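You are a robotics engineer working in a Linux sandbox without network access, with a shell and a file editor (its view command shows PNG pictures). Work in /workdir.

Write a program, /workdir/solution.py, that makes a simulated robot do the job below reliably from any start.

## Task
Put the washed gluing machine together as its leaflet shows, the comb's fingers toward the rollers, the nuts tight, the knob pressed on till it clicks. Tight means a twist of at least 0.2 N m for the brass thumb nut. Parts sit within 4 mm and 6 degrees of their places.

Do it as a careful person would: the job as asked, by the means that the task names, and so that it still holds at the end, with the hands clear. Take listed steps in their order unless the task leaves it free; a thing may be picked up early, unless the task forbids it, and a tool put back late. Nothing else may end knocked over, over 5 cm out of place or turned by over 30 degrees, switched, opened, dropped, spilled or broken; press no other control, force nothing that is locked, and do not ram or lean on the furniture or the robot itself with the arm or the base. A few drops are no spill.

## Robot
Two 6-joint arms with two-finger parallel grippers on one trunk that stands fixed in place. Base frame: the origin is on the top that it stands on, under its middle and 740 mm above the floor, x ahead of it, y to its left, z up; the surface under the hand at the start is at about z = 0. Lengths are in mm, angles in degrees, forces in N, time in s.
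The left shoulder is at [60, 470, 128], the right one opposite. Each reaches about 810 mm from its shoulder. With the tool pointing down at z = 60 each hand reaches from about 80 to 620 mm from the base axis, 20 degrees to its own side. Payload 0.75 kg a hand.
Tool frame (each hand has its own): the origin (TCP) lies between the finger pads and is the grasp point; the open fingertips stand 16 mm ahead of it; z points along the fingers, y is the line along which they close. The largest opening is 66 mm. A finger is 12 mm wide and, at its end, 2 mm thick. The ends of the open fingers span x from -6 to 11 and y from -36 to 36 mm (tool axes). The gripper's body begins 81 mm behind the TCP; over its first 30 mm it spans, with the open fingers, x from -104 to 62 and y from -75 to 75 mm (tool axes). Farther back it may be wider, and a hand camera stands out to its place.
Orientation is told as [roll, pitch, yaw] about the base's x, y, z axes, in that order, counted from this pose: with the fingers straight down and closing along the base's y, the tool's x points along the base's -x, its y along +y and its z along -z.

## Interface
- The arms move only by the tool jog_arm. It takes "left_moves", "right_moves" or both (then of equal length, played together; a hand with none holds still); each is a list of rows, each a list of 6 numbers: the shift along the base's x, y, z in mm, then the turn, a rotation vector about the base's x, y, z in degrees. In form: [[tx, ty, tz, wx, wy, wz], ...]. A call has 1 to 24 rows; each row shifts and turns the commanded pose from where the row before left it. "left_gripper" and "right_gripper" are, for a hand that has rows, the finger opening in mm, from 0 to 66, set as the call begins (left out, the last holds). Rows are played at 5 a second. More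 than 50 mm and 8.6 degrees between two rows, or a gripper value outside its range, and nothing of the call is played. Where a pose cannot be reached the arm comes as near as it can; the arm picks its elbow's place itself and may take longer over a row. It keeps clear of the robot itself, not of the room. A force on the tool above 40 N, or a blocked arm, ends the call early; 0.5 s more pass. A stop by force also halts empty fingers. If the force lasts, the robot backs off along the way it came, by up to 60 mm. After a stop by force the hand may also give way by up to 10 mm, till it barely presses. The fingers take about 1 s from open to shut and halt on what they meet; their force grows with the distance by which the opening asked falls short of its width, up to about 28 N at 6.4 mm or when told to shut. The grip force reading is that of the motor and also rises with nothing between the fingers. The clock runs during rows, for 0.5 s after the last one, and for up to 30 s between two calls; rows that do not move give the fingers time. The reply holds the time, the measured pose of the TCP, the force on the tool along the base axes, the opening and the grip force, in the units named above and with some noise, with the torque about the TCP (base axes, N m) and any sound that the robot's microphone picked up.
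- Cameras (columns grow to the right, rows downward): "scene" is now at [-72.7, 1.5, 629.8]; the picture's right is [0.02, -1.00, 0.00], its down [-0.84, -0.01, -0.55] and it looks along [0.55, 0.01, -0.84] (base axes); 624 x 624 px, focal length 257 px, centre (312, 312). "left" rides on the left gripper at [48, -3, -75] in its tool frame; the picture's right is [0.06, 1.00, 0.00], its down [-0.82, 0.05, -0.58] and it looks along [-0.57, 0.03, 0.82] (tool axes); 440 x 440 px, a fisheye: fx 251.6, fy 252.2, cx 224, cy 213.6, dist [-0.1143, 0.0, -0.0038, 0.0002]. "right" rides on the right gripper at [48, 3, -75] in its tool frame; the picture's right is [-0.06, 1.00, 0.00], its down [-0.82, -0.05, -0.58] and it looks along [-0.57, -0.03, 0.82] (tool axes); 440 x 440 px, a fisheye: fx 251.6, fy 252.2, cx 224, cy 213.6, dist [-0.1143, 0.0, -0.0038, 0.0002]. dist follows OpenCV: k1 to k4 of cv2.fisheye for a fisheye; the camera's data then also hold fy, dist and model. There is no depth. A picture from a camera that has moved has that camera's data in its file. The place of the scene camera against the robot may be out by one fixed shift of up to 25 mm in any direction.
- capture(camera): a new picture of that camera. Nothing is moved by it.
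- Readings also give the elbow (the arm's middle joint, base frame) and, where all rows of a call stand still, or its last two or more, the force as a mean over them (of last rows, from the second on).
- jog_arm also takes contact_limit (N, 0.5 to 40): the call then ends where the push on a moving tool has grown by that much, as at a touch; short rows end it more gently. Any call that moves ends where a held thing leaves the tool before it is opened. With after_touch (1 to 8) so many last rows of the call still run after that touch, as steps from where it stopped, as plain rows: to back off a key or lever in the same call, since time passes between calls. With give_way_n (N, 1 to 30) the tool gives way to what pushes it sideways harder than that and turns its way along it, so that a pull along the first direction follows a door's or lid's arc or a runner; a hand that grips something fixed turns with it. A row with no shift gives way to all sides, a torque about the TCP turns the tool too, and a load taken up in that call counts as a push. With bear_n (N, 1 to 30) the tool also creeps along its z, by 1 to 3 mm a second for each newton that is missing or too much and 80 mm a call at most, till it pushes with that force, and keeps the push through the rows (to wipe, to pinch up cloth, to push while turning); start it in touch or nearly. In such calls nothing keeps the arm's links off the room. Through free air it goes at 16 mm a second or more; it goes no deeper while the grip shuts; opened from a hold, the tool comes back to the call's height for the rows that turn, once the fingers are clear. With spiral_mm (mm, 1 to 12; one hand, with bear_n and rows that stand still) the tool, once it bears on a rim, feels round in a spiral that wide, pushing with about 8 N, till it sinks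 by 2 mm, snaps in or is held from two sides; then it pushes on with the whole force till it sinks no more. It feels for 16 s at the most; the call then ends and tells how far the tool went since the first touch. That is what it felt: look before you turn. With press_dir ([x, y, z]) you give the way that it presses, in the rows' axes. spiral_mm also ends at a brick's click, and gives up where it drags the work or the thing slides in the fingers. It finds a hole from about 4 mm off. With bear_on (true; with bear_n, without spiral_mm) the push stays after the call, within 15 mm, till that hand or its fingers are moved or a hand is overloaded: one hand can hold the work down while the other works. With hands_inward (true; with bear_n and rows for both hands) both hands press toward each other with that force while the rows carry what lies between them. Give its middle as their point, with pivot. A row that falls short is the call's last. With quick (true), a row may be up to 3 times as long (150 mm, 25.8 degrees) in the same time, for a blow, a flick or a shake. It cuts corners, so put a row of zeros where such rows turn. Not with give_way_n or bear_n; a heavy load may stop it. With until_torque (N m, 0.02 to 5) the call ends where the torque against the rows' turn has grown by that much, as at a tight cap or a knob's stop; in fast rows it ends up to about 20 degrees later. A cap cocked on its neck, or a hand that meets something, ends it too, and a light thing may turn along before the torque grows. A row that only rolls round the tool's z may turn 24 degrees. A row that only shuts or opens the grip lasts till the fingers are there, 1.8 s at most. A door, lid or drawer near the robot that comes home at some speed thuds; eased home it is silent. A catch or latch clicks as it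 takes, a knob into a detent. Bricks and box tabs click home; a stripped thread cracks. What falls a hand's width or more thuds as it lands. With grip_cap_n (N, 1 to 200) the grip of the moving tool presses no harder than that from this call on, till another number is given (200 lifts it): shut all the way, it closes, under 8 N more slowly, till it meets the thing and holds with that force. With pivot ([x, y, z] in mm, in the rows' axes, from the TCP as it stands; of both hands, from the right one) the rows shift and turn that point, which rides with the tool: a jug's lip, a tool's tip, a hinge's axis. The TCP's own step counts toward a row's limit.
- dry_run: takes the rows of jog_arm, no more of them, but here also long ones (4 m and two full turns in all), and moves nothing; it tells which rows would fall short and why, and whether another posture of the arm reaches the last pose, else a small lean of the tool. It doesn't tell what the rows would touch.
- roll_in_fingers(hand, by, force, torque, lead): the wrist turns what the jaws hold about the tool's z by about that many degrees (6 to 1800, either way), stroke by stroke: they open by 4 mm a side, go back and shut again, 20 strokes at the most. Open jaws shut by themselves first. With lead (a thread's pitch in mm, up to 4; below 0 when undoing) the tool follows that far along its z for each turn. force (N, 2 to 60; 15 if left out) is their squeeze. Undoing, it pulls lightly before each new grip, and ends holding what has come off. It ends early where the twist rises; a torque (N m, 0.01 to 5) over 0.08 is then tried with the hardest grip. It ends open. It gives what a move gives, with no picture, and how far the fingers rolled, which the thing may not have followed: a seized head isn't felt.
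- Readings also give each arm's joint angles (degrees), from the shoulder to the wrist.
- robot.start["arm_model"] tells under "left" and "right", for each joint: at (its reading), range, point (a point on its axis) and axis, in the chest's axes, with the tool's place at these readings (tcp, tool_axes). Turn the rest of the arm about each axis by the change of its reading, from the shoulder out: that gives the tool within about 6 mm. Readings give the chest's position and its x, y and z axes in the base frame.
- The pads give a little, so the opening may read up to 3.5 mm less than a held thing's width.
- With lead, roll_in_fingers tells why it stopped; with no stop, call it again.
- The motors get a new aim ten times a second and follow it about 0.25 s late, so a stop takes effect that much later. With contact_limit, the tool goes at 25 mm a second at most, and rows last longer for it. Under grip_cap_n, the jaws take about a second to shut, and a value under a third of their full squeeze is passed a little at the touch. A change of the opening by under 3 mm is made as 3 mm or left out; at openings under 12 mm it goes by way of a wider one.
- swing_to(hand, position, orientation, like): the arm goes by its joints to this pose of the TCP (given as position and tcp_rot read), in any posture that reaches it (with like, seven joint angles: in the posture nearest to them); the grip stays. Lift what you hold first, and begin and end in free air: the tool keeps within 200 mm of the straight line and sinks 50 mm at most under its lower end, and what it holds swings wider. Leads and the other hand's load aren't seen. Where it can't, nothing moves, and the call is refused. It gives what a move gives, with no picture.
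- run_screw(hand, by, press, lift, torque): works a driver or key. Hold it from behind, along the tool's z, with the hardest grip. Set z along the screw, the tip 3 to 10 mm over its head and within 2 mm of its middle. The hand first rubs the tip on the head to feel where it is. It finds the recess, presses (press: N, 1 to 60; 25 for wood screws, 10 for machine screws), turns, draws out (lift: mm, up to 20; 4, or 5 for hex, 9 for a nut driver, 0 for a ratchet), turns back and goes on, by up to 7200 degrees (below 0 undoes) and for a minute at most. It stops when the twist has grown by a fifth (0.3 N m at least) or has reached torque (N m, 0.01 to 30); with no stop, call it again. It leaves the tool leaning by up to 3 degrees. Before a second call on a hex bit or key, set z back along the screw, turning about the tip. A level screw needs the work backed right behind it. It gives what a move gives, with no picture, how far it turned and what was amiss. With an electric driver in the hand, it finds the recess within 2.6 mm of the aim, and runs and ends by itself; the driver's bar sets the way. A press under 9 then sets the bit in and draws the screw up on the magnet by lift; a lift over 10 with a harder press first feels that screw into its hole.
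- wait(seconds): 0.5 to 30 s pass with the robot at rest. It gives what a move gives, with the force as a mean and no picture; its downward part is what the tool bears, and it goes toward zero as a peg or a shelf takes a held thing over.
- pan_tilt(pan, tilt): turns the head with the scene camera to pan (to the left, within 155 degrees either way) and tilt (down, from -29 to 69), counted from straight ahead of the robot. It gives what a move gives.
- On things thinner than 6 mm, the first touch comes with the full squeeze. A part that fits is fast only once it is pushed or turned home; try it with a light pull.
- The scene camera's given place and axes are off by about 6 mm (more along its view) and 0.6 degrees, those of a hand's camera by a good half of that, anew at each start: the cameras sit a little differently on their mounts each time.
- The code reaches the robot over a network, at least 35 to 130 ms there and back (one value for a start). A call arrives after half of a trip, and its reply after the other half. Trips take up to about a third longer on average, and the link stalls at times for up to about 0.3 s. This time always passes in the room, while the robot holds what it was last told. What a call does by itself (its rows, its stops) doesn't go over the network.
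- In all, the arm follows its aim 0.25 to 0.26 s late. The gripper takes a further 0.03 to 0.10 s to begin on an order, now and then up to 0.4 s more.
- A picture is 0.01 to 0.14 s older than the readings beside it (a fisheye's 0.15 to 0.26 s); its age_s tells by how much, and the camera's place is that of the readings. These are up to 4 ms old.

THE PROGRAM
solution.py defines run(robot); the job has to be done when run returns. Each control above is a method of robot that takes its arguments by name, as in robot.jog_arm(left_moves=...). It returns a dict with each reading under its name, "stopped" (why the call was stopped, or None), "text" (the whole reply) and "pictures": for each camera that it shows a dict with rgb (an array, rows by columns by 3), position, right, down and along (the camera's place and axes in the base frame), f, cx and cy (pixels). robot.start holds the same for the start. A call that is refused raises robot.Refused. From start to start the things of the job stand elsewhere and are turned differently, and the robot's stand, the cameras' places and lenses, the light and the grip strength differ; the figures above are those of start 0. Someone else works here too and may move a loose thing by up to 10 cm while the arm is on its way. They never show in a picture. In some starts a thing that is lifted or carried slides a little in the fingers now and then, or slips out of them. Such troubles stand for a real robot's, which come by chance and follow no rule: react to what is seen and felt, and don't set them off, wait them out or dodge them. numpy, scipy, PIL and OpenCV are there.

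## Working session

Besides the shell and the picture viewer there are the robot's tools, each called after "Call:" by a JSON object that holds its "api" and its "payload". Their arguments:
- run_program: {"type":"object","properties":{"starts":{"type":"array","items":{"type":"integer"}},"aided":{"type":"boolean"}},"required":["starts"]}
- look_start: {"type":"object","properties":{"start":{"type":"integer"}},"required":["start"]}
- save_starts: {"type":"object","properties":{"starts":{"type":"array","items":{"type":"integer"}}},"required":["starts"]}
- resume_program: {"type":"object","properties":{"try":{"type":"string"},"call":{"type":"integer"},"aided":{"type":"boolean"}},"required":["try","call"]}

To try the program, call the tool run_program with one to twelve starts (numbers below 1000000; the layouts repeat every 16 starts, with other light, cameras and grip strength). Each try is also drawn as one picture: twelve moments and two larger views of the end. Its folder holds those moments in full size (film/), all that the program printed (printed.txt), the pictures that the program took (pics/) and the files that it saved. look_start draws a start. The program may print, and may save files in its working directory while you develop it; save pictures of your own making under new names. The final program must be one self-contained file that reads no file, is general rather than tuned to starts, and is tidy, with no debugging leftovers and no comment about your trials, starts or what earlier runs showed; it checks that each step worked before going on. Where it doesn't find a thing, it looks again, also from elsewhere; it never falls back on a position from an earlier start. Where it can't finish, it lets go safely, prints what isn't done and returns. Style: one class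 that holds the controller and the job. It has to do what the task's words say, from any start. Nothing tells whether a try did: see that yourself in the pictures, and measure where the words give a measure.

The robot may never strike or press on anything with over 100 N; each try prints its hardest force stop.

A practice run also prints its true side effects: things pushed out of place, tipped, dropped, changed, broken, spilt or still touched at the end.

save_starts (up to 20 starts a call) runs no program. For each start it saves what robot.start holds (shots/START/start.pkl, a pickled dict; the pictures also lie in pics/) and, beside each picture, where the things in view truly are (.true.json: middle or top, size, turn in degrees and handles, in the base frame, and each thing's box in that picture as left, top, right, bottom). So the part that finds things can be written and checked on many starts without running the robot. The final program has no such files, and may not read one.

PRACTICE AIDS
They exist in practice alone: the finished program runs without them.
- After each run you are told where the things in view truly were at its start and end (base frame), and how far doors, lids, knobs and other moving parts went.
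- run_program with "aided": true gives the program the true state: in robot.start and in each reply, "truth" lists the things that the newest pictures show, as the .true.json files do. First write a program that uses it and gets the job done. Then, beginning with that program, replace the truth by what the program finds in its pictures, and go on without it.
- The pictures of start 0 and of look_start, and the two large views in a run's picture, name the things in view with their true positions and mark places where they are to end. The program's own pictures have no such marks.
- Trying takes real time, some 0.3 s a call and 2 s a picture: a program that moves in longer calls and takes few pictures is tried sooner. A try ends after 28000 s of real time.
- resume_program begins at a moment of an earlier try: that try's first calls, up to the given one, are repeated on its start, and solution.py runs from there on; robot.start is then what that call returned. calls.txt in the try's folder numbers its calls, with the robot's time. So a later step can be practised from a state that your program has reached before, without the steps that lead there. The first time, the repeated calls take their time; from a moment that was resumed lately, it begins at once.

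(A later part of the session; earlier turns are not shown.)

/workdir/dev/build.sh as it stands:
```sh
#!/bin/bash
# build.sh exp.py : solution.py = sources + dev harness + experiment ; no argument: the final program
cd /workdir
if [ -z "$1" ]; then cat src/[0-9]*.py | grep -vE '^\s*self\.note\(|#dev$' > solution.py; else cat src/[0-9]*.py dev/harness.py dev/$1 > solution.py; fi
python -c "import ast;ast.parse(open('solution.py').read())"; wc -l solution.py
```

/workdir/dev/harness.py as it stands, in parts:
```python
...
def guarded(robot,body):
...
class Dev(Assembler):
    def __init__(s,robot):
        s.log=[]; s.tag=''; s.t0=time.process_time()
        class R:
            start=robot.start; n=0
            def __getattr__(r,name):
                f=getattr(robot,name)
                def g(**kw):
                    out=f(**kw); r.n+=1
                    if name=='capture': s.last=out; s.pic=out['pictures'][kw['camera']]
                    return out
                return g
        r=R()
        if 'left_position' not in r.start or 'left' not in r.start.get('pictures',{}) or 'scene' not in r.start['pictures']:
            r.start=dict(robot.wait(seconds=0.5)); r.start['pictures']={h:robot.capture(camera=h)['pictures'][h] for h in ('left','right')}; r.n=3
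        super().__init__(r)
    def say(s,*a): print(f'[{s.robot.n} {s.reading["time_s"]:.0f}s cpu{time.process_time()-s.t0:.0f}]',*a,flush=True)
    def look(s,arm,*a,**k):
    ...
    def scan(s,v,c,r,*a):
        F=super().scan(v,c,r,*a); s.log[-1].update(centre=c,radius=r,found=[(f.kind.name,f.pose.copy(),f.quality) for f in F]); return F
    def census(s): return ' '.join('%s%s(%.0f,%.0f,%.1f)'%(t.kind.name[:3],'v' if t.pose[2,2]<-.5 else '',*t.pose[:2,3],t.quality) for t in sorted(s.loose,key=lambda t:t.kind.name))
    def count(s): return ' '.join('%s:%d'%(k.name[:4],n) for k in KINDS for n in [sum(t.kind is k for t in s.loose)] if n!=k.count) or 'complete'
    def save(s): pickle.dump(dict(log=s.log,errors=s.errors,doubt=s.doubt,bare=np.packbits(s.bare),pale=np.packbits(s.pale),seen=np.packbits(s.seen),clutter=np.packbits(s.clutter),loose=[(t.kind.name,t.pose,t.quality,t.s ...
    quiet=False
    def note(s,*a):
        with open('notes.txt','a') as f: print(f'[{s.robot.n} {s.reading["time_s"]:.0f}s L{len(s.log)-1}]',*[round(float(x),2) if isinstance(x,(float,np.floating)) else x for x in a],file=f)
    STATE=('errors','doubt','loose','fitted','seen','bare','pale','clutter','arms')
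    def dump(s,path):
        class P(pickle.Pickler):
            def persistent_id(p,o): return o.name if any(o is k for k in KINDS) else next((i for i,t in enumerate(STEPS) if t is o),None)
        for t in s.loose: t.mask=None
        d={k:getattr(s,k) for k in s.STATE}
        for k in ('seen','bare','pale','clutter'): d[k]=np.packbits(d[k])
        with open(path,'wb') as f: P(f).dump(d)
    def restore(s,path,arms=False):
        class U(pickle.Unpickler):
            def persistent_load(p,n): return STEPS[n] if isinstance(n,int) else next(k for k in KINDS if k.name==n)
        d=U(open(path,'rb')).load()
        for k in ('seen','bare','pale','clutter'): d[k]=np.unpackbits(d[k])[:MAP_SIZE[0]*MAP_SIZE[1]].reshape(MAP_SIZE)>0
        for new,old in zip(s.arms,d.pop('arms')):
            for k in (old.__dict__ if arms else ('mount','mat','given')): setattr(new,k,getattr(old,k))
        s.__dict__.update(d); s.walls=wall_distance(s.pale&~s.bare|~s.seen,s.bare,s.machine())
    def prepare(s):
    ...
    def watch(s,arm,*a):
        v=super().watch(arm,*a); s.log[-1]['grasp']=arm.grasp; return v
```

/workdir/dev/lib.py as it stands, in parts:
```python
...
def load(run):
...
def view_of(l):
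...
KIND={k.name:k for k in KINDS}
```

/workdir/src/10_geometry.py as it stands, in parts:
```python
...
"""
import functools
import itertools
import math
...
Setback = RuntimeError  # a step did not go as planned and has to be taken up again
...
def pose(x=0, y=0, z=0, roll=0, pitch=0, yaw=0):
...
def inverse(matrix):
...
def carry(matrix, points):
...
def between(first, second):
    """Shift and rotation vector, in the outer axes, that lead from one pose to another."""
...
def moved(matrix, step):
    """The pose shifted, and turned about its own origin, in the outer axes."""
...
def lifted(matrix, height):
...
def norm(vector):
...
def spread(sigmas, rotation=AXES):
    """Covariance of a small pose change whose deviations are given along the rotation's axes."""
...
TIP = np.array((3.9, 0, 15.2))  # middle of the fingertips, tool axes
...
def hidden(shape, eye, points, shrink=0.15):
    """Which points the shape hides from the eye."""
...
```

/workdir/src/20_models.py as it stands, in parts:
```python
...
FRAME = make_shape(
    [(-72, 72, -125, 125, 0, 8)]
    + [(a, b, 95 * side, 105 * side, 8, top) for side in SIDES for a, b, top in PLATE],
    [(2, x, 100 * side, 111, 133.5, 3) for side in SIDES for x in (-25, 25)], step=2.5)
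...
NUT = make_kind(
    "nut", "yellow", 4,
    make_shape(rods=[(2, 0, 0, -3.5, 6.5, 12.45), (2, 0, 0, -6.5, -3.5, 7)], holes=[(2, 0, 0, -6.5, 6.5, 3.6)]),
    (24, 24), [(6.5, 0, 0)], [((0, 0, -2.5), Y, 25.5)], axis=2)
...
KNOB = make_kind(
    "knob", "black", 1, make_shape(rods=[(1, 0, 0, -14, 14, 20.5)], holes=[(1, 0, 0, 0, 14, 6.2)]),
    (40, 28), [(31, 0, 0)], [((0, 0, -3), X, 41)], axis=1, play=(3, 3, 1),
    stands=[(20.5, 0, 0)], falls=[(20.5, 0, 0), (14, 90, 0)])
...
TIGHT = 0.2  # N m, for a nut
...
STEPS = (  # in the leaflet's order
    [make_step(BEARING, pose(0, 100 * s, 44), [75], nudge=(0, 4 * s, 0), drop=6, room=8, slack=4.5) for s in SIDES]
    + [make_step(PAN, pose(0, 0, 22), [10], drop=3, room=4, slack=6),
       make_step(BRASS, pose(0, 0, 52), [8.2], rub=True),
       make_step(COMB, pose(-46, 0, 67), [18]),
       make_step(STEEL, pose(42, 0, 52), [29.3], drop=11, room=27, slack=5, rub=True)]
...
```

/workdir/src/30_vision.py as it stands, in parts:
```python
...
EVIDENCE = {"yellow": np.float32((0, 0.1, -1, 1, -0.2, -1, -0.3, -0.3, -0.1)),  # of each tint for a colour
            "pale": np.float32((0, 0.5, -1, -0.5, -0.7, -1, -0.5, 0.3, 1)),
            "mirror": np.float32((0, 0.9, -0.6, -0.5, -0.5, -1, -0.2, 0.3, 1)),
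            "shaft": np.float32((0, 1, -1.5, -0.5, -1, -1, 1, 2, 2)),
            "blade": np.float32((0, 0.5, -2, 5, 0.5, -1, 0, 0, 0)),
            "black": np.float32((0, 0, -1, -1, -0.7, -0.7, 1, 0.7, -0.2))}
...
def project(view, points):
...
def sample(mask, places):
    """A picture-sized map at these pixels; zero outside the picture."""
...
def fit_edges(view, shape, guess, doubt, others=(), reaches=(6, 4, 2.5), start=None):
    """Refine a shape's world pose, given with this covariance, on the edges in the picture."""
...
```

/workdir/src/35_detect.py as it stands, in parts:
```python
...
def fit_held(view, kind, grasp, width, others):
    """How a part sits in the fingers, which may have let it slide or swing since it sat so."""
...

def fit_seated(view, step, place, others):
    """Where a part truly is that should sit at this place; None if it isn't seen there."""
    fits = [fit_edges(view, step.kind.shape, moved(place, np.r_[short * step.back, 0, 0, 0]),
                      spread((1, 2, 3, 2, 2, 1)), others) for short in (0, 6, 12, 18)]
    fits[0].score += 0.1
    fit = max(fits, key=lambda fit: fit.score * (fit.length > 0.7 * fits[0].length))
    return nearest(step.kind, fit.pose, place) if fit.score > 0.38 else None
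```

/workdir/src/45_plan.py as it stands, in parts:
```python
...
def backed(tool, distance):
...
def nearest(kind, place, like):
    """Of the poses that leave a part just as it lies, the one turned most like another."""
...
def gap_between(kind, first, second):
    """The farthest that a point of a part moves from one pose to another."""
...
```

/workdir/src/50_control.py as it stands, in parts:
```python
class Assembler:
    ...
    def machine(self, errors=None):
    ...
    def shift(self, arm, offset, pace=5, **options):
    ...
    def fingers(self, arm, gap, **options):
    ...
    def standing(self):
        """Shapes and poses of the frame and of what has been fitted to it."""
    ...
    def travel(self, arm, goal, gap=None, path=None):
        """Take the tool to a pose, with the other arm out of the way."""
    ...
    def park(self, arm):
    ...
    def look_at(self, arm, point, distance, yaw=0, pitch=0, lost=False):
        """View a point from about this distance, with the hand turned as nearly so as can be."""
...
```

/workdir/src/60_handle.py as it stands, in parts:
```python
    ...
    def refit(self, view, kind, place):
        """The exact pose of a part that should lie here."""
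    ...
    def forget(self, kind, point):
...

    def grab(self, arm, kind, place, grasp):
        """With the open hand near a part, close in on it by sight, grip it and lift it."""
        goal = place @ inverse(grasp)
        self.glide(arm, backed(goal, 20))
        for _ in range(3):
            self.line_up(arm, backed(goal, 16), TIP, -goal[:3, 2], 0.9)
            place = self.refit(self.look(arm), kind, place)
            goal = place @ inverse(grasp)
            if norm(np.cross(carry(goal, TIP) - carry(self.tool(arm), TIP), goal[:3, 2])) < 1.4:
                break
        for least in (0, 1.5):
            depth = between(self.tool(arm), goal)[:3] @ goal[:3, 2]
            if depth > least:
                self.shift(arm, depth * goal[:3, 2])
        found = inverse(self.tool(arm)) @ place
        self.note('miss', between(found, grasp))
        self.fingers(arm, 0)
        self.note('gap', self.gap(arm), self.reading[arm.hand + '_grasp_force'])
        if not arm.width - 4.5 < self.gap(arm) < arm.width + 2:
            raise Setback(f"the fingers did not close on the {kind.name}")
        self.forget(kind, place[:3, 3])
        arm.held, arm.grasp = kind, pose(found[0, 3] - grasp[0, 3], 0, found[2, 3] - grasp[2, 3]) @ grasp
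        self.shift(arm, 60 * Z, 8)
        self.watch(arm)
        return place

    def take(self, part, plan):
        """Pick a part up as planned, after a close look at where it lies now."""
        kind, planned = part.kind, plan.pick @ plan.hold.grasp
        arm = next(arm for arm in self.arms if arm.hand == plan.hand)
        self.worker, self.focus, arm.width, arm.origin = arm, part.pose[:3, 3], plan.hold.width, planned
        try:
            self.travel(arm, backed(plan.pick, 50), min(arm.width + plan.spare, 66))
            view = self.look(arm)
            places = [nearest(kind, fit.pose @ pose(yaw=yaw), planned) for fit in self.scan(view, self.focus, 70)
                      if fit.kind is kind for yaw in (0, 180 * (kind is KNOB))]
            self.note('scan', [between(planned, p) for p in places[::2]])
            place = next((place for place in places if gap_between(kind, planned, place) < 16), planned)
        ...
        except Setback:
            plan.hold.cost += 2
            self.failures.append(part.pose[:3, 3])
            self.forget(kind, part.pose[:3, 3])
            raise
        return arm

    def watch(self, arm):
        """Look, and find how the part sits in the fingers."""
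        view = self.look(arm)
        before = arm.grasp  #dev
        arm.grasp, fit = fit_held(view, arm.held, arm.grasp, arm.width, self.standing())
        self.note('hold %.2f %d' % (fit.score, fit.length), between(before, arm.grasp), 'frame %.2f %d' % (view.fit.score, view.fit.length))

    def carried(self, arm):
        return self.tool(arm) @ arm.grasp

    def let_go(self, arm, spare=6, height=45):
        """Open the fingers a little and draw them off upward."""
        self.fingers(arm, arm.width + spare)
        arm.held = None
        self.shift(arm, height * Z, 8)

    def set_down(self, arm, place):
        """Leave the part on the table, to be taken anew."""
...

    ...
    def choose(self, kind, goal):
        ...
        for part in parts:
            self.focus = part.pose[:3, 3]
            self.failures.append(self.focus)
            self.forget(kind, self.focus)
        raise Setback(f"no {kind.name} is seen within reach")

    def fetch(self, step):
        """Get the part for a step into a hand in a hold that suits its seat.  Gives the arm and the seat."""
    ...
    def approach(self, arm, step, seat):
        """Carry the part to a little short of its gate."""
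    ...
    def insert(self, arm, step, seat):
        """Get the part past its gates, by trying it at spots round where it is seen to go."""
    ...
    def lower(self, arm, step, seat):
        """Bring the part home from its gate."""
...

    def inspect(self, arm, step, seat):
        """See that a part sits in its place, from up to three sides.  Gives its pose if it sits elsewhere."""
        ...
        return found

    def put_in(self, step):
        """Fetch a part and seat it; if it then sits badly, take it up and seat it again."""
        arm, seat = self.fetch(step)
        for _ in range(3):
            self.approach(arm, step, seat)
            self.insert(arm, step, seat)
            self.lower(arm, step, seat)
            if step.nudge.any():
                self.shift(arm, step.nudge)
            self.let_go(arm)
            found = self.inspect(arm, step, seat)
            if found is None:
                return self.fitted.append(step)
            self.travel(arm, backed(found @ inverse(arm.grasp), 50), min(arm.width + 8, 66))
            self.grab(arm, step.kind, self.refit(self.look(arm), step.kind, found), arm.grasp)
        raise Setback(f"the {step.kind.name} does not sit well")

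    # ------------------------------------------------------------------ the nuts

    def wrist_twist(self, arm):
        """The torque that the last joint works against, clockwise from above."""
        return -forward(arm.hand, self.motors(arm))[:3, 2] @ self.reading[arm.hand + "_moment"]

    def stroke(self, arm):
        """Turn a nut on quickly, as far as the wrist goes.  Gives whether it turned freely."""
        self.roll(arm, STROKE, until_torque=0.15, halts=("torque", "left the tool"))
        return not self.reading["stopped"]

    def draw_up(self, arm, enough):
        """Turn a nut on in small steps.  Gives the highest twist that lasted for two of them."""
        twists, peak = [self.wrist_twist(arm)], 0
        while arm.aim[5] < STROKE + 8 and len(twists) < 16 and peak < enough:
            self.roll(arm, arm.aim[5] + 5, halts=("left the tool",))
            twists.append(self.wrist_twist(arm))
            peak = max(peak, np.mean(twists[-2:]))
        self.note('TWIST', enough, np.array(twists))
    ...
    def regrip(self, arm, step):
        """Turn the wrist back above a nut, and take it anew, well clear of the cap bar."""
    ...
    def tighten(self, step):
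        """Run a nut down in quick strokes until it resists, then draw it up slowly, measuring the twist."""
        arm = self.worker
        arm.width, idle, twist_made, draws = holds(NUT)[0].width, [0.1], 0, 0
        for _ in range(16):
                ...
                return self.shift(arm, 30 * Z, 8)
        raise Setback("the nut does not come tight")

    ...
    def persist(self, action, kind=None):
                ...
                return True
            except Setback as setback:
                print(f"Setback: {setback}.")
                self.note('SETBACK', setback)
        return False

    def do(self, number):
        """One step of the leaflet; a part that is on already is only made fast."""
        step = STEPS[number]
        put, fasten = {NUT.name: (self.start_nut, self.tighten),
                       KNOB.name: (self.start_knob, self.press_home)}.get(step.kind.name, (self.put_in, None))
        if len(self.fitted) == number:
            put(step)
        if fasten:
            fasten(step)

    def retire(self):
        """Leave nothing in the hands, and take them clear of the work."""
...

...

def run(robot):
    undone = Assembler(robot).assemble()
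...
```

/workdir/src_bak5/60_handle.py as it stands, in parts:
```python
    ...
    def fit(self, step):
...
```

```bash
cd /workdir && python - <<'EOF'
def sub(p,a,b,n=1):
    s=open(p).read(); assert a in s,(p,a); open(p,'w').write(s.replace(a,b) if n==0 else s.replace(a,b,n))
def cut(p,a,b,new):
    s=open(p).read(); i=s.index(a); j=s.index(b,i) if b else len(s); open(p,'w').write(s[:i]+new+s[j:])
p='src/60_handle.py'
sub(p,"""        self.shift(arm, 60 * Z, 8)
        self.watch(arm)
        return place""","""        self.shift(arm, 60 * Z, 8)
        if not self.watch(arm):
            raise Setback(f"the {kind.name} is not seen in the fingers")
        return place""")
sub(p,'''"""Look, and find how the part sits in the fingers."""''','''"""Look, and find how the part sits in the fingers.  Gives whether it is seen there."""''')
sub(p,"""view.fit.score, view.fit.length))

    def carried""","""view.fit.score, view.fit.length))
        return fit.score > 0.35

    def carried""")
sub(p,"        arm.held = None\n        self.shift(arm, height * Z, 8)","        arm.held, arm.released = None, self.carried(arm)\n        self.shift(arm, height * Z, 8)")
cut(p,"    def inspect(","    # ------------------------------------------------------------------ the nuts",'''    def put_in(self, step):
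        """Fetch a part and leave it in its seat."""
        arm, seat = self.fetch(step)
        self.approach(arm, step, seat)
        self.insert(arm, step, seat)
        self.lower(arm, step, seat)
        if step.nudge.any():
            self.shift(arm, step.nudge)
        self.fitted.append(step)
        self.let_go(arm)

    def inspect(self, step):
        """See, from up to three sides, that the last part sits in its place; if not, take it out again."""
        arm, found = self.worker, None
        stances = [None] * (max(step.kind.plan) < 100) + [(210, 0, -15), (170, 60, -25), (170, -60, -25)]
        for stance in stances[:3]:
            view = self.look_at(arm, (self.machine() @ step.seat)[:3, 3], *stance) if stance else self.look(arm)
            place = self.machine() @ step.seat
            if view and (seen := fit_seated(view, step, place, self.standing()[:-1])) is not None:
                found, miss = nearest(step.kind, seen, arm.released), between(place, seen)
                self.note('CHECK', miss)
                if norm(miss[:2]) < 3.5 and abs(miss[2]) < 4.5 and norm(miss[3:]) < 5:
                    return
        self.fitted.pop()
        if found is None:
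            self.fallen.add(step.kind.name)
            raise Setback(f"the {step.kind.name} is not seen in its place")
        try:
            self.travel(arm, backed(found @ inverse(arm.grasp), 50), min(arm.width + 8, 66))
            self.grab(arm, step.kind, self.refit(self.look(arm), step.kind, found), arm.grasp)
        finally:
            self.fitted += [step] * (arm.held is None)
        raise Setback(f"the {step.kind.name} sat badly")

''')
cut(p,"        arm = self.worker\n        arm.width, idle","        raise Setback(\"the nut does not come tight\")",'''        arm, idle, twists = self.worker, [0.1], [0]
        for _ in range(18):
            self.regrip(arm, step)
            if twists[-1] < TIGHT / 2 and self.stroke(arm):
                idle.append(self.wrist_twist(arm))
            else:
                friction = np.median(idle)
                self.note('IDLE', len(idle), friction)
                twists.append(self.draw_up(arm, friction + 1.45 * TIGHT) - friction)
            self.let_go(arm, 16, 18)
            if max(twists) > max(1.55 - 0.15 * sum(np.array(twists) > TIGHT), 1.05) * TIGHT:
                return self.shift(arm, 30 * Z, 8)
''')
sub(p,"""            self.focus = part.pose[:3, 3]
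            self.forget(KNOB, self.focus)
""","""            self.focus = part.pose[:3, 3]
""")
sub(p,"""            self.failures.append(self.focus)
        raise Setback("the knob's bore""","""            self.give_up_on(part)
        raise Setback("the knob's bore""")
sub(p,"""            self.failures.append(part.pose[:3, 3])
            self.forget(kind, part.pose[:3, 3])
""","""            self.give_up_on(part)
""")
sub(p,"""            self.focus = part.pose[:3, 3]
            self.failures.append(self.focus)
            self.forget(kind, self.focus)
""","""            self.give_up_on(part)
""")
sub(p,"""    def grab(self""",'''    def give_up_on(self, part):
        """Drop a sighting that led nowhere, so that the part is looked for anew."""
        self.focus = part.pose[:3, 3]
        self.failures.append(self.focus)
        self.forget(part.kind, self.focus)

    def grab(self''')
sub(p,"(self.put_in, None))","(self.put_in, self.inspect))")
sub(p,'''"""One step of the leaflet; a part that is on already is only made fast."""''','''"""One step of the leaflet: put the part on, unless it is on already, and make sure of it."""''')
sub(p,"put, fasten = {NUT.name: (self.start_nut, self.tighten),\n                       KNOB.name: (self.start_knob, self.press_home)}.get(step.kind.name, (self.put_in, self.inspect))",
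 "put, secure = ((self.start_nut, self.tighten) if step.kind is NUT else\n                       (self.start_knob, self.press_home) if step.kind is KNOB else (self.put_in, self.inspect))")
sub(p,"        if fasten:\n            fasten(step)\n","        secure(step)\n")
sub(p,"""            except Setback as setback:
                print(f"Setback: {setback}.")
                self.note('SETBACK', setback)
""","""            except (Setback, ValueError, IndexError, cv2.error) as setback:
                print(f"Setback: {setback}.")
                self.note('SETBACK', setback, self.where(setback))
""")
cut(p,"    def retire(","def run(",'''    def unload(self):
        """The last resort for a part that cannot be put back: lower it to what is beneath, and let go."""
        for arm in self.arms:
            if arm.held:
                lowest = carry(self.carried(arm), arm.held.cloud)[:, 2].min()
                self.shift(arm, -Z * min(lowest, 115), contact_limit=10, halts=("",))
                self.let_go(arm)

    def withdraw(self):
        for arm in sorted(self.arms, key=lambda arm: arm is not self.worker):
            self.park(arm)

    def assemble(self):
        """The whole job.  Gives the numbers of the steps that are not done."""
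        undone = list(range(len(STEPS)))
        if not self.persist(self.get_bearings):
            return undone
        for number, step in enumerate(STEPS):
            if self.persist(functools.partial(self.do, number), step.kind):
                undone.remove(number)
            elif not self.persist(self.free_hands) or len(self.fitted) == number:
                break
        with contextlib.suppress(Setback):
            self.unload()
        self.persist(self.withdraw)
        return undone


''')
sub('src/10_geometry.py',"import functools\n","import contextlib\nimport functools\n")
h='dev/harness.py'
sub(h,"            start=robot.start; n=0\n","            start=robot.start; n=0; Refused=robot.Refused\n")
sub(h,"v=super().watch(arm,*a); s.log[-1]['grasp']=arm.grasp; return v","""v=super().watch(arm,*a); s.log[-1]['grasp']=arm.grasp; return v
    def where(s,e):
        import traceback
        return ' '.join(f'{f.name}:{f.lineno}' for f in traceback.extract_tb(e.__traceback__)[2:])
    def get_bearings(s):
        if s.walls is not None and s.loose: return
        S=os.getcwd().split('start')[-1]; path=f'/workdir/cache/{S}.pkl'
        if s.cached and os.path.exists(path): s.restore(path)
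        else: super().get_bearings(); s.dump(path)
        s.say(s.count(),s.machine()[:2,3].round()); s.note('CENSUS',s.census())
    cached=False
    def do(s,k):
        s.tag=STEPS[k].kind.name; s.note('=====',k,s.tag)
        super().do(k); s.dump(f'ck{k+1}.pkl'); s.note('DONE',k+1,'call',s.robot.n,'wall',int(time.time()-s.w0))
    def persist(s,action,kind=None):
        if getattr(action,'args',None) and action.args[0]<s.first: return True
        if getattr(action,'args',None) and action.args[0]>=s.last_step: return True
        return super().persist(action,kind)
    first=0; last_step=99""")
sub(h,"s.t0=time.process_time()","s.t0=time.process_time(); s.w0=time.time()")
sub(h,"STATE=('errors','doubt','loose','fitted','seen','bare','pale','clutter','arms')","STATE=('errors','doubt','loose','fitted','seen','bare','pale','clutter','arms','failures','fallen','focus')")
sub(h,"        d={k:getattr(s,k) for k in s.STATE}\n","        d={k:getattr(s,k) for k in s.STATE}; d['worker']=s.worker.hand if s.worker else None\n")
sub(h,"        s.__dict__.update(d); s.walls","        s.__dict__.update(d); s.worker=next((a for a in s.arms if getattr(a,'hand',0)==d.get('worker')),None); s.walls")
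sub(h,"        if 'left_position' not in r.start or","        if 'left_position' not in r.start or")
EOF
cat > dev/e_job.py <<'EOF'
def body(a):
    undone=a.assemble()
    import resource
    a.say('undone',undone,'wall',int(time.time()-a.w0),'MB',resource.getrusage(resource.RUSAGE_SELF).ru_maxrss//1000)
def run(robot): guarded(robot,body)
EOF
cat > dev/t_held.py <<'EOF'
from lib import *
import time
rng=np.random.default_rng(0)
for run in sys.argv[1:]:
    D=load(run); L=D['log']; res={}
    for i,l in enumerate(L):
        if not l['held'] or 'grasp' not in l or i%2: continue
        k=KIND[l['held'][0]]; v=view_of(l); oth=[(FRAME,l['machine'])]+[(KIND[n].shape,l['machine']@T) for n,T in l['fitted']]
        w=k.grips[0][2]
        g,f=fit_held(v,k,l['grasp'],w,oth)
        if f.length<30: continue
        if gap_between(k,g,l['grasp'])>3: print('changed',i,k.name,f.score,between(l['grasp'],g))
        for t in range(2):
            slip=pose(rng.uniform(-5,5),0,rng.uniform(-5,5),pitch=rng.uniform(-15,15)*t)
            g2,f2=fit_held(v,k,pose(*TIP)@slip@pose(*-TIP)@g,w,oth)
            g3,f3=fit_held(v,k,g2,w,oth)
            res.setdefault(k.name,[]).append([gap_between(k,nearest(k,x,g),g) for x in (g2,g3)])
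    for n,r in res.items(): print(run,n,len(r),np.percentile(r,[50,75,90],axis=0).T.round(1).tolist())
EOF
cat > dev/t_seat.py <<'EOF'
from lib import *
import re
for run in sys.argv[1:]:
    D=load(run); L=D['log']
    idx=[int(m) for m in re.findall(r'L(\d+)\] CHECK',open(f'/workdir/runs/{run}/notes.txt').read())]
    for k,i in enumerate(idx):
        l=L[i]; v=view_of(l); st=STEPS[k]; oth=[(FRAME,l['machine'])]+[(s.kind.shape,l['machine']@s.seat) for s in STEPS[:k]]
        P=l['machine']@st.seat; f=fit_seated(v,st,P,oth)
        g=fit_seated(v,st,lifted(P,-8),oth)
        n=STEPS[k+1]; e=fit_seated(v,n,l['machine']@n.seat,oth+[(st.kind.shape,P)])
        print(run[-2:],st.kind.name[:6],None if f is None else between(P,f).round(1),'| 8 up:',None if g is None else between(lifted(P,-8),g)[:3].round(1),'| absent next:',None if e is None else between(l['machine']@n.seat,e)[:3].round(1))
EOF
cd dev; time python t_held.py 022_start19 022_start22; python t_seat.py 022_start19 022_start22
```

```text
022_start19 bearing 28 [[0.4, 0.8, 1.5], [0.1, 0.2, 0.5]]
022_start19 pan 4 [[2.1, 3.4, 4.5], [2.2, 4.1, 5.0]]
022_start19 brass roller 4 [[0.6, 0.9, 1.3], [0.2, 0.3, 0.4]]
022_start19 comb 6 [[0.2, 0.8, 1.6], [0.0, 0.0, 0.0]]
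022_start19 steel roller 6 [[1.7, 3.3, 4.3], [0.5, 1.0, 1.2]]
022_start19 spacer 12 [[0.3, 1.7, 3.1], [0.2, 1.2, 1.4]]
022_start19 rubber roller 4 [[0.4, 0.5, 0.7], [0.1, 0.1, 0.1]]
022_start19 cap bar 12 [[0.4, 1.1, 2.8], [0.1, 0.2, 0.8]]
changed 58 spacer 0.6887053790074665 [ 0.00 -0.09  5.29  0.04 -6.18  0.69]
022_start22 bearing 20 [[0.4, 0.8, 1.3], [0.1, 0.2, 0.4]]
022_start22 pan 4 [[0.2, 0.4, 0.9], [0.0, 0.0, 0.1]]
022_start22 brass roller 6 [[1.1, 4.5, 5.5], [0.0, 1.8, 3.9]]
022_start22 comb 6 [[8.0, 10.2, 11.9], [8.0, 8.6, 9.8]]
022_start22 steel roller 4 [[0.2, 0.2, 0.2], [0.0, 0.0, 0.1]]
022_start22 spacer 10 [[0.2, 0.3, 0.5], [0.0, 0.1, 0.1]]
022_start22 rubber roller 4 [[0.8, 2.1, 3.9], [0.0, 1.3, 3.6]]
022_start22 cap bar 14 [[0.5, 0.8, 2.4], [0.1, 0.1, 0.3]]
19 bearin [-0.50  0.30 -2.00 -0.60 -0.50 -0.00] | 8 up: [-0.90  0.30  3.90] | absent next: None
19 bearin [-0.20 -0.60 -0.70 -0.20 -0.00  0.10] | 8 up: [ 0.70 -0.80  4.20] | absent next: None
19 pan [ 0.80  0.80 -0.50 -0.10 -1.00 -0.00] | 8 up: [0.80 0.80 7.30] | absent next: [-0.20  0.10 -0.50]
19 brass  [ 0.90 -1.80 -1.70  0.10  0.00 -0.10] | 8 up: [ 1.00 -1.80  6.20] | absent next: None
19 comb [ 0.10 -0.20 -1.10  0.30 -0.20  0.10] | 8 up: [ 0.20 -0.20  6.70] | absent next: None
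19 steel  [ 0.80  1.00 -3.60  0.00  0.00 -0.00] | 8 up: [1.50 1.00 3.40] | absent next: None
19 spacer [ 0.00  0.30  0.60 -0.10  0.40 -0.20] | 8 up: [0.00 0.30 8.00] | absent next: None
19 spacer [-0.40 -0.40  1.20  1.40 -0.70  0.70] | 8 up: [ 0.30 -1.70 -1.40] | absent next: [-2.50  1.30 10.40]
19 rubber [ 0.40  0.40 -2.90 -0.30 -0.00 -0.30] | 8 up: [0.60 0.40 4.70] | absent next: [ 0.20 -3.20 -0.90]
19 bearin [-0.80  0.30 -1.40  0.30 -0.20  0.10] | 8 up: [-0.90  0.30  6.40] | absent next: None
19 bearin [-0.80 -0.40 -0.60 -0.50  0.00 -0.20] | 8 up: [-0.90 -0.40  7.20] | absent next: [0.10 0.40 0.70]
19 cap ba [ 0.60 -0.00 -3.00 -0.50 -0.70 -0.00] | 8 up: [0.60 0.00 4.40] | absent next: [-0.10 -0.60  1.70]
19 cap ba [ 1.10 -0.70 -1.90  0.40 -0.30  0.00] | 8 up: [ 1.30 -0.70  5.30] | absent next: None
22 bearin [-0.30  0.60 -1.70  0.80 -0.50 -0.20] | 8 up: [-0.90  0.60  4.20] | absent next: [-0.00 -0.50  1.60]
22 bearin [-0.10 -0.40 -0.20 -0.60  0.50  0.10] | 8 up: [-0.80 -0.40  4.90] | absent next: [ 1.60 -3.70 13.30]
22 pan [ 1.40 -1.10 -1.00 -0.50 -0.60 -0.20] | 8 up: [ 1.50 -1.10  7.00] | absent next: [-1.20 -0.20 -0.70]
22 brass  [ 0.60 -1.70 -1.90 -0.40  0.00 -0.40] | 8 up: [ 0.70 -1.70  6.00] | absent next: [ 1.20 -1.00 -0.80]
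22 comb [ 0.30 -0.20 -1.30 -0.10  0.10  0.10] | 8 up: [ 0.50 -0.20  6.50] | absent next: None
22 steel  [ 0.30  0.60 -2.60  0.10 -0.00 -0.10] | 8 up: [1.20 0.90 3.80] | absent next: [ 0.90 -1.20 -0.90]
22 spacer [-0.50  0.50 20.30  0.10 -0.30 -0.10] | 8 up: [ 0.50 -0.90 -3.10] | absent next: None
22 spacer [ 0.40 -0.30 -0.70  0.60  0.50  0.50] | 8 up: [ 0.10 -0.20  1.00] | absent next: [-0.90  1.10 11.40]
22 rubber [ 1.60 -1.70 -2.70 -0.10  0.00  0.10] | 8 up: [ 1.70 -1.70  5.10] | absent next: [-0.20  1.00  0.10]
22 bearin [-0.60  0.30 -1.50 -0.80 -0.10 -0.20] | 8 up: [-1.00  0.40  5.70] | absent next: [-0.00  0.50  4.60]
22 bearin [-0.10 -0.40 -0.60 -0.20 -0.60  0.00] | 8 up: [-0.50 -0.40  6.50] | absent next: [0.20 0.60 0.90]
22 cap ba [ 0.60 -0.20 -2.80 -0.10 -1.70 -0.20] | 8 up: [ 0.70 -0.20  4.60] | absent next: [-0.00 -0.30  1.00]
22 cap ba [ 0.20 -0.40 -1.80 -0.10 -0.30 -0.20] | 8 up: [ 0.50 -0.30  4.90] | absent next: None
real	1m1.706s
user	1m1.380s
sys	0m0.403s
```

```bash
cd /workdir && python - <<'EOF'
def cut(p,a,b,new):
    s=open(p).read(); i=s.index(a); j=s.index(b,i) if b else len(s); open(p,'w').write(s[:i]+new+s[j:])
cut('src/35_detect.py','def fit_seated',None,'''def colour_shown(view, kind, place, others):
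    """How much of a part's colour there is where other things leave it in sight, from -1 to 1."""
    colour, pieces = kind.coats[0]
    points = carry(place, np.vstack([piece.mean(0) + share * (piece - piece.mean(0))
                                     for piece in pieces for share in (0.2, 0.4, 0.6, 0.75, 0.85)]))
    for other, where in others:
        back = inverse(where)
        points = points[~hidden(other, carry(back, view.pose[:3, 3]), carry(back, points), 0)]
    tints = sample(view.tints, project(view, points))
    return EVIDENCE[colour][tints].sum() / (np.count_nonzero(tints) + 2)


def fit_seated(view, step, place, others):
    """Where a part truly is that should sit at this place; None if it isn't seen there."""
    fits = [fit_edges(view, step.kind.shape, moved(place, np.r_[short * step.back, 0, 0, 0]),
                      spread((1, 2, 3, 2, 2, 1)), others) for short in (0, 6, 12, 18)]
    for fit in fits:
        fit.colour = colour_shown(view, step.kind, fit.pose, others)
        fit.merit = (fit.score + fit.colour / 2 + 0.15 * (fit is fits[0])) * (fit.length > 0.7 * fits[0].length)
    fit = max(fits, key=lambda fit: fit.merit)
    view.seated = fits  #dev
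    return nearest(step.kind, fit.pose, place) if fit.merit > 0.6 else None
''')
EOF
cat > dev/t_seat.py <<'EOF'
from lib import *
import re
def d(v): return ' '.join('%.2f/%.2f'%(f.score,f.colour) for f in v.seated)
for run in sys.argv[1:]:
    D=load(run); L=D['log']
    idx=[int(m) for m in re.findall(r'L(\d+)\] CHECK',open(f'/workdir/runs/{run}/notes.txt').read())]
    for k,i in enumerate(idx):
        l=L[i]; v=view_of(l); st=STEPS[k]; oth=[(FRAME,l['machine'])]+[(s.kind.shape,l['machine']@s.seat) for s in STEPS[:k]]
        P=l['machine']@st.seat; f=fit_seated(v,st,P,oth); a=d(v)
        n=STEPS[k+1]; e=fit_seated(v,n,l['machine']@n.seat,oth+[(st.kind.shape,P)])
        print(run[-2:],st.kind.name[:4],None if f is None else round(between(P,f)[2],1),a,'| absent:',e is not None,d(v)[:10])
EOF
cd dev; python t_seat.py 022_start19 022_start22 022_start28
```

```text
19 bear -2.0 0.77/0.91 0.74/0.93 0.53/0.84 0.47/0.60 | absent: False 0.00/0.00 
19 bear -0.7 0.65/0.46 0.59/0.46 0.42/0.24 0.35/0.21 | absent: False 0.18/-1.00
19 pan -0.5 0.66/0.46 0.66/0.47 0.63/0.50 0.36/0.48 | absent: False 0.36/-0.18
19 bras -1.7 0.67/0.89 0.64/0.89 0.54/0.85 0.18/0.72 | absent: False 0.28/-0.79
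19 comb -1.1 0.77/0.81 0.77/0.81 0.46/0.45 0.37/-0.16 | absent: False 0.09/-0.60
19 stee -3.6 0.46/0.74 0.45/0.75 0.29/0.70 0.35/0.46 | absent: False 0.27/-0.46
19 spac 0.6 0.83/0.98 0.82/0.98 0.81/0.98 0.48/0.91 | absent: False 0.00/0.00 
19 spac 1.2 0.35/0.30 0.34/0.32 0.35/0.49 0.39/0.50 | absent: False 0.30/-0.72
19 rubb -2.9 0.84/1.00 0.83/1.00 0.52/0.95 0.38/0.67 | absent: False 0.41/-0.24
19 bear -1.4 0.66/0.91 0.65/0.88 0.49/0.47 0.44/0.30 | absent: False 0.00/0.00 
19 bear -0.6 0.71/0.89 0.69/0.89 0.43/0.65 0.46/0.44 | absent: False 0.63/-0.50
19 cap  -3.0 0.67/0.71 0.60/0.65 0.62/0.65 0.57/0.50 | absent: True 0.70/-0.35
19 cap  -1.9 0.72/0.81 0.71/0.83 0.53/0.82 0.43/0.58 | absent: False 0.00/0.00 
22 bear -1.7 0.75/0.75 0.73/0.72 0.45/0.52 0.49/0.49 | absent: False 0.59/-0.80
22 bear -0.2 0.77/0.71 0.76/0.72 0.65/0.56 0.60/0.54 | absent: False 0.28/-0.99
22 pan -1.0 0.81/0.38 0.80/0.38 0.36/0.28 0.31/0.34 | absent: False 0.41/-0.18
22 bras -1.9 0.72/0.90 0.71/0.90 0.57/0.87 0.20/0.70 | absent: False 0.31/-0.81
22 comb -1.3 0.83/0.80 0.83/0.80 0.47/0.43 0.37/-0.21 | absent: False 0.07/-0.60
22 stee -2.6 0.46/0.69 0.46/0.70 0.41/0.70 0.35/0.45 | absent: False 0.28/-0.48
22 spac 20.3 0.37/-0.12 0.43/-0.10 0.36/0.04 0.70/0.16 | absent: False 0.25/-0.48
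22 spac -0.7 0.43/0.52 0.49/0.29 0.50/0.30 0.49/0.43 | absent: False 0.33/-0.67
22 rubb -2.7 0.78/0.95 0.75/0.95 0.38/0.82 0.20/0.42 | absent: False 0.41/-0.49
22 bear -1.5 0.73/0.87 0.72/0.84 0.42/0.47 0.41/0.48 | absent: False 0.00/-0.10
22 bear -0.6 0.80/0.88 0.78/0.90 0.49/0.73 0.50/0.54 | absent: False 0.57/-0.35
22 cap  -2.8 0.76/0.97 0.76/0.97 0.62/0.97 0.46/0.45 | absent: False 0.54/-0.32
22 cap  -1.8 0.76/0.64 0.76/0.64 0.52/0.51 0.38/0.34 | absent: False 0.00/0.00 
28 bear -0.7 0.60/0.62 0.58/0.60 0.37/0.40 0.34/0.16 | absent: False 0.55/-0.50
28 bear -1.2 0.65/0.73 0.60/0.72 0.42/0.50 0.43/0.50 | absent: False 0.26/-1.00
28 pan -1.2 0.82/0.36 0.82/0.37 0.36/0.11 0.30/0.18 | absent: False 0.38/-0.18
28 bras -1.8 0.71/0.95 0.70/0.95 0.51/0.91 0.27/0.76 | absent: False 0.30/-0.79
28 comb -0.3 0.77/0.31 0.77/0.31 0.53/0.55 0.52/0.57 | absent: False 0.19/-0.51
28 stee -2.9 0.42/0.59 0.42/0.60 0.35/0.67 0.29/0.58 | absent: False 0.36/-0.40
28 spac -0.9 0.64/-0.35 0.63/-0.35 0.40/-0.47 0.34/-0.40 | absent: False 0.00/0.00 
28 spac 27.0 0.40/0.92 0.39/0.92 0.39/0.93 0.78/0.94 | absent: False 0.51/-0.83
28 rubb -2.6 0.76/0.87 0.62/0.87 0.35/0.63 0.34/0.63 | absent: False 0.32/-0.34
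28 bear 0.3 0.68/0.90 0.68/0.89 0.62/0.83 0.48/0.71 | absent: True 0.70/-0.18
28 bear 1.0 0.68/0.90 0.69/0.85 0.37/0.79 0.40/0.53 | absent: False 0.00/0.00 
```

```bash
cd /workdir/dev; python v.py 022_start22 "[68,76]" 2 2 "(0,300,70,370)"; cp /tmp/a.png /tmp/b.png; python v.py 022_start28 "[60,68]" 2 2 "(0,300,70,370)"; python -c "
from PIL import Image
a,b=Image.open('/tmp/b.png'),Image.open('/tmp/a.png'); c=Image.new('RGB',(a.width*2,a.height)); c.paste(a,(0,0)); c.paste(b,(a.width,0)); c.resize((1800,450)).save('/tmp/a.png')"
```

```text
(no output)
```

View /tmp/a.png

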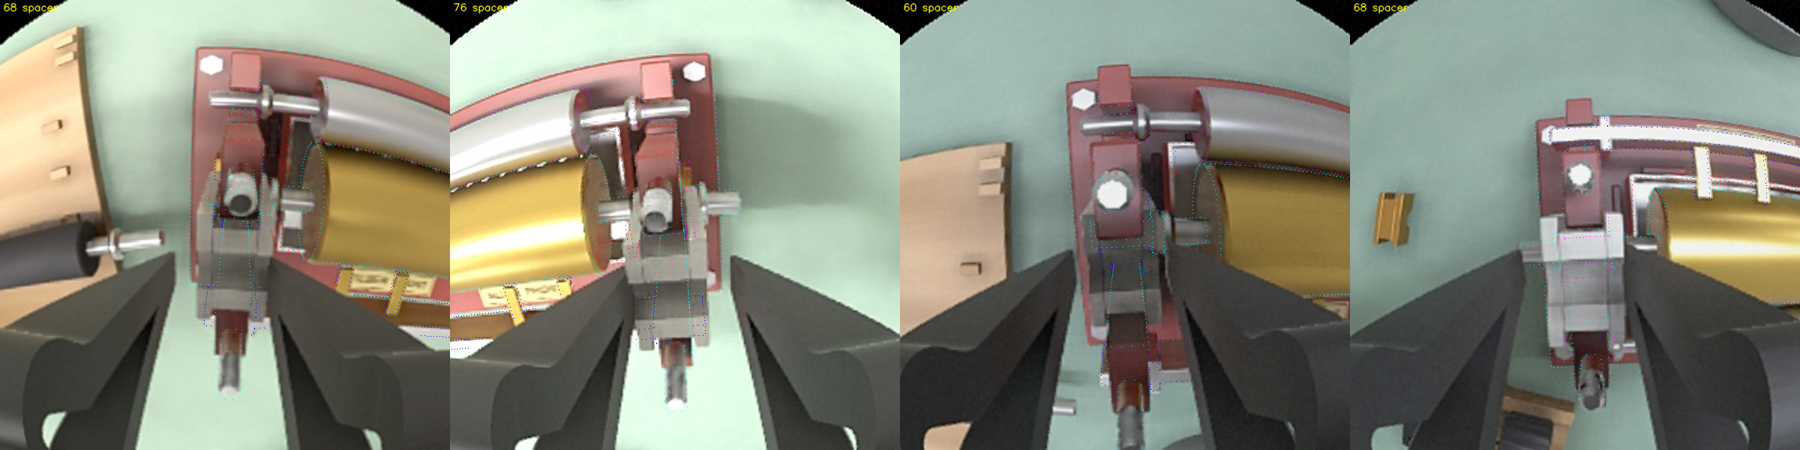

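```bash
cd /workdir && python - <<'EOF'
def sub(p,a,b,n=1):
    s=open(p).read(); assert a in s,(p,a); open(p,'w').write(s.replace(a,b) if n==0 else s.replace(a,b,n))
def cut(p,a,b,new):
    s=open(p).read(); i=s.index(a); j=s.index(b,i) if b else len(s); open(p,'w').write(s[:i]+new+s[j:])
sub('src/35_detect.py','fit.merit > 0.6 else','fit.merit > 0.52 else')
p='src/60_handle.py'
cut(p,"    def let_go(","    def set_down(",'''    def let_go(self, arm, spare=6, height=45, aside=0):
        """Open the fingers a little and draw them off upward; wider still, lest they drag a light part up."""
        self.fingers(arm, arm.width + spare)
        arm.held, arm.released = None, self.carried(arm)
        self.shift(arm, 6 * Z + aside)
        self.shift(arm, (height - 6) * Z, 8, gap=arm.width + max(spare, 14 * (arm.width < 28)))

''')
sub(p,"        self.fitted.append(step)\n        self.let_go(arm)\n\n    def inspect","        self.fitted.append(step)\n        self.let_go(arm, aside=-0.7 * step.nudge)\n\n    def inspect")
EOF
dev/build.sh e_job.py; (for i in $(seq 1 40); do sleep 120; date; free -m | sed -n 2p; top -bn1 | head -14 | tail -7 | awk '{print $6,$9,$12}' | tr '\n' ';'; echo; done > /tmp/mon.txt 2>&1 &)
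```

```text
1952 solution.py
```

Call:
{"api": "run_program", "payload": {"starts": [32,35,40,45,42]}}

```text
start 32: the program ran to its end; ended at 536 s after 250 calls; force stops 0; side effects: none; picture: runs/036_start32/film.png
truly, at the start (base frame, mm): glue pan middle [482.0, -75.0, 14.0], turned 92.0 degrees; bronze half bearing middle [157.0, 75.0, 8.0], turned 44.0 degrees; white spacer block middle [400.0, -383.0, 21.0], turned -49.0 degrees; bronze half bearing middle [230.0, -333.0, 8.0], turned -56.0 degrees; black cap bar middle [218.0, -255.0, 6.0], turned -24.0 degrees; bronze half bearing middle [410.0, -177.0, 8.0], turned -88.0 degrees; white spacer block middle [217.0, -165.0, 21.0], turned 94.0 degrees; bronze half bearing middle [305.0, -315.0, 8.0], turned -69.0 degrees; black cap bar middle [406.0, -481.0, 6.0], turned 100.0 degrees; brass glue roller middle [231.0, 277.0, 38.0], turned -177.0 degrees; rubber feed roller middle [300.0, 289.0, 28.0], turned -177.0 degrees; steel metering roller middle [360.0, 293.0, 27.0], turned -177.0 degrees; pick-off comb middle [468.0, 248.0, 22.0], turned 113.0 degrees; brass thumb nut middle [271.0, -396.0, 7.0], turned 132.0 degrees; brass thumb nut middle [392.0, 48.0, 7.0], turned 55.0 degrees; brass thumb nut middle [155.0, -25.0, 7.0], turned -167.0 degrees
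truly, at the end (base frame, mm): glue pan middle [300.0, -1.0, 22.0], turned 91.0 degrees; white spacer block middle [400.0, -383.0, 21.0], turned -49.0 degrees; bronze half bearing middle [230.0, -333.0, 8.0], turned -56.0 degrees; black cap bar middle [218.0, -255.0, 6.0], turned -24.0 degrees; bronze half bearing middle [300.0, -100.0, 44.0], turned -90.0 degrees; white spacer block middle [217.0, -165.0, 21.0], turned 94.0 degrees; bronze half bearing middle [305.0, -315.0, 8.0], turned -69.0 degrees; black cap bar middle [406.0, -481.0, 6.0], turned 100.0 degrees; brass glue roller middle [300.0, -7.0, 52.0], turned 180.0 degrees; rubber feed roller middle [300.0, 289.0, 28.0], turned -177.0 degrees; steel metering roller middle [360.0, 293.0, 27.0], turned -177.0 degrees; pick-off comb middle [468.0, 248.0, 22.0], turned 113.0 degrees; brass thumb nut middle [271.0, -396.0, 7.0], turned 132.0 degrees; brass thumb nut middle [392.0, 48.0, 7.0], turned 55.0 degrees; brass thumb nut middle [155.0, -25.0, 7.0], turned -167.0 degrees; brass thumb nut middle [465.0, -260.0, 7.0], turned -150.0 degrees
[57 165s cpu60] pan:0 comb:2 [301.00  -6.00]
Setback: no pan is seen within reach.
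Setback: no comb is seen within reach.
Setback: no comb is seen within reach.
Setback: no comb is seen within reach.
Setback: no comb is seen within reach.
Setback: no comb is seen within reach.
Setback: no comb is seen within reach.
[250 536s cpu120] undone [4, 5, 6, 7, 8, 9, 10, 11, 12, 13, 14, 15, 16, 17] wall 437 MB 320

start 35: the program ran to its end; ended at 1479 s after 620 calls; force stops 0; side effects: none; picture: runs/036_start35/film.png
truly, at the start (base frame, mm): 
truly, at the end (base frame, mm): 
[58 172s cpu63] complete [297.00 -47.00]
Setback: the steel roller slipped out of the left hand.
Setback: no steel roller is seen within reach.
Setback: no steel roller is seen within reach.
Setback: no steel roller is seen within reach.
Setback: no steel roller is seen within reach.
Setback: no steel roller is seen within reach.
[620 1479s cpu248] undone [5, 6, 7, 8, 9, 10, 11, 12, 13, 14, 15, 16, 17] wall 1057 MB 334

start 40: the program ran to its end; ended at 1323 s after 540 calls; force stops 0; side effects: none; picture: runs/036_start40/film.png
truly, at the start (base frame, mm): 
truly, at the end (base frame, mm): 
[57 177s cpu67] complete [200.00   1.00]
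Setback: the brass roller slipped out of the left hand.
Setback: no brass roller is seen within reach.
Setback: no brass roller is seen within reach.
Setback: no brass roller is seen within reach.
Setback: no brass roller is seen within reach.
Setback: no brass roller is seen within reach.
[540 1323s cpu317] undone [3, 4, 5, 6, 7, 8, 9, 10, 11, 12, 13, 14, 15, 16, 17] wall 1057 MB 377

start 45: the program ran to its end; ended at 488 s after 231 calls; force stops 0; side effects: none; picture: runs/036_start45/film.png
truly, at the start (base frame, mm): 
truly, at the end (base frame, mm): 
[58 172s cpu61] complete [296.00  -4.00]
Setback: the bearing slipped out of the right hand.
Setback: the comb does not lie where it was seen.
Setback: the comb does not lie where it was seen.
Setback: the fingers did not close on the comb.
Setback: the comb does not lie where it was seen.
Setback: the comb does not lie where it was seen.
Setback: the comb does not lie where it was seen.
[231 488s cpu106] undone [4, 5, 6, 7, 8, 9, 10, 11, 12, 13, 14, 15, 16, 17] wall 409 MB 313

start 42: the program ran to its end; ended at 1942 s after 1091 calls; force stops 0; side effects: none; picture: runs/036_start42/film.png
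truly, at the start (base frame, mm): 
truly, at the end (base frame, mm): glue pan middle [301.0, -149.0, 22.0], turned -90.0 degrees; bronze half bearing middle [300.0, -250.0, 44.0], turned 90.0 degrees; white spacer block middle [300.0, -250.0, 73.0], turned -90.0 degrees; bronze half bearing middle [300.0, -250.0, 102.0], turned -90.0 degrees; black cap bar middle [301.0, -50.0, 117.0], turned 90.0 degrees; bronze half bearing middle [300.0, -50.0, 44.0], turned 90.0 degrees; white spacer block middle [300.0, -50.0, 73.0], turned -90.0 degrees; bronze half bearing middle [300.0, -50.0, 102.0], turned -90.0 degrees; black cap bar middle [300.0, -250.0, 117.0], turned -90.0 degrees; brass glue roller middle [300.0, -158.0, 52.0], turned -180.0 degrees; rubber feed roller middle [300.0, -148.0, 94.0], turned 0.0 degrees; steel metering roller middle [342.0, -150.0, 52.0], turned -180.0 degrees; pick-off comb middle [263.0, -151.0, 67.0], turned -90.0 degrees; brass thumb nut middle [325.0, -250.0, 130.0], turned 108.0 degrees; brass thumb nut middle [275.0, -50.0, 130.0], turned -84.0 degrees; brass thumb nut middle [325.0, -50.0, 130.0], turned 80.0 degrees
[60 174s cpu66] complete [ 298.00 -148.00]
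Setback: the nut does not go in.
Setback: the right arm is at the end of its reach.
Setback: the right arm is at the end of its reach.
Setback: the right arm is at the end of its reach.
Setback: the nut slipped out of the right hand.
Setback: no nut is seen within reach.
Setback: no nut is seen within reach.
Setback: no nut is seen within reach.
[1091 1942s cpu200] undone [16, 17] wall 1464 MB 322
```

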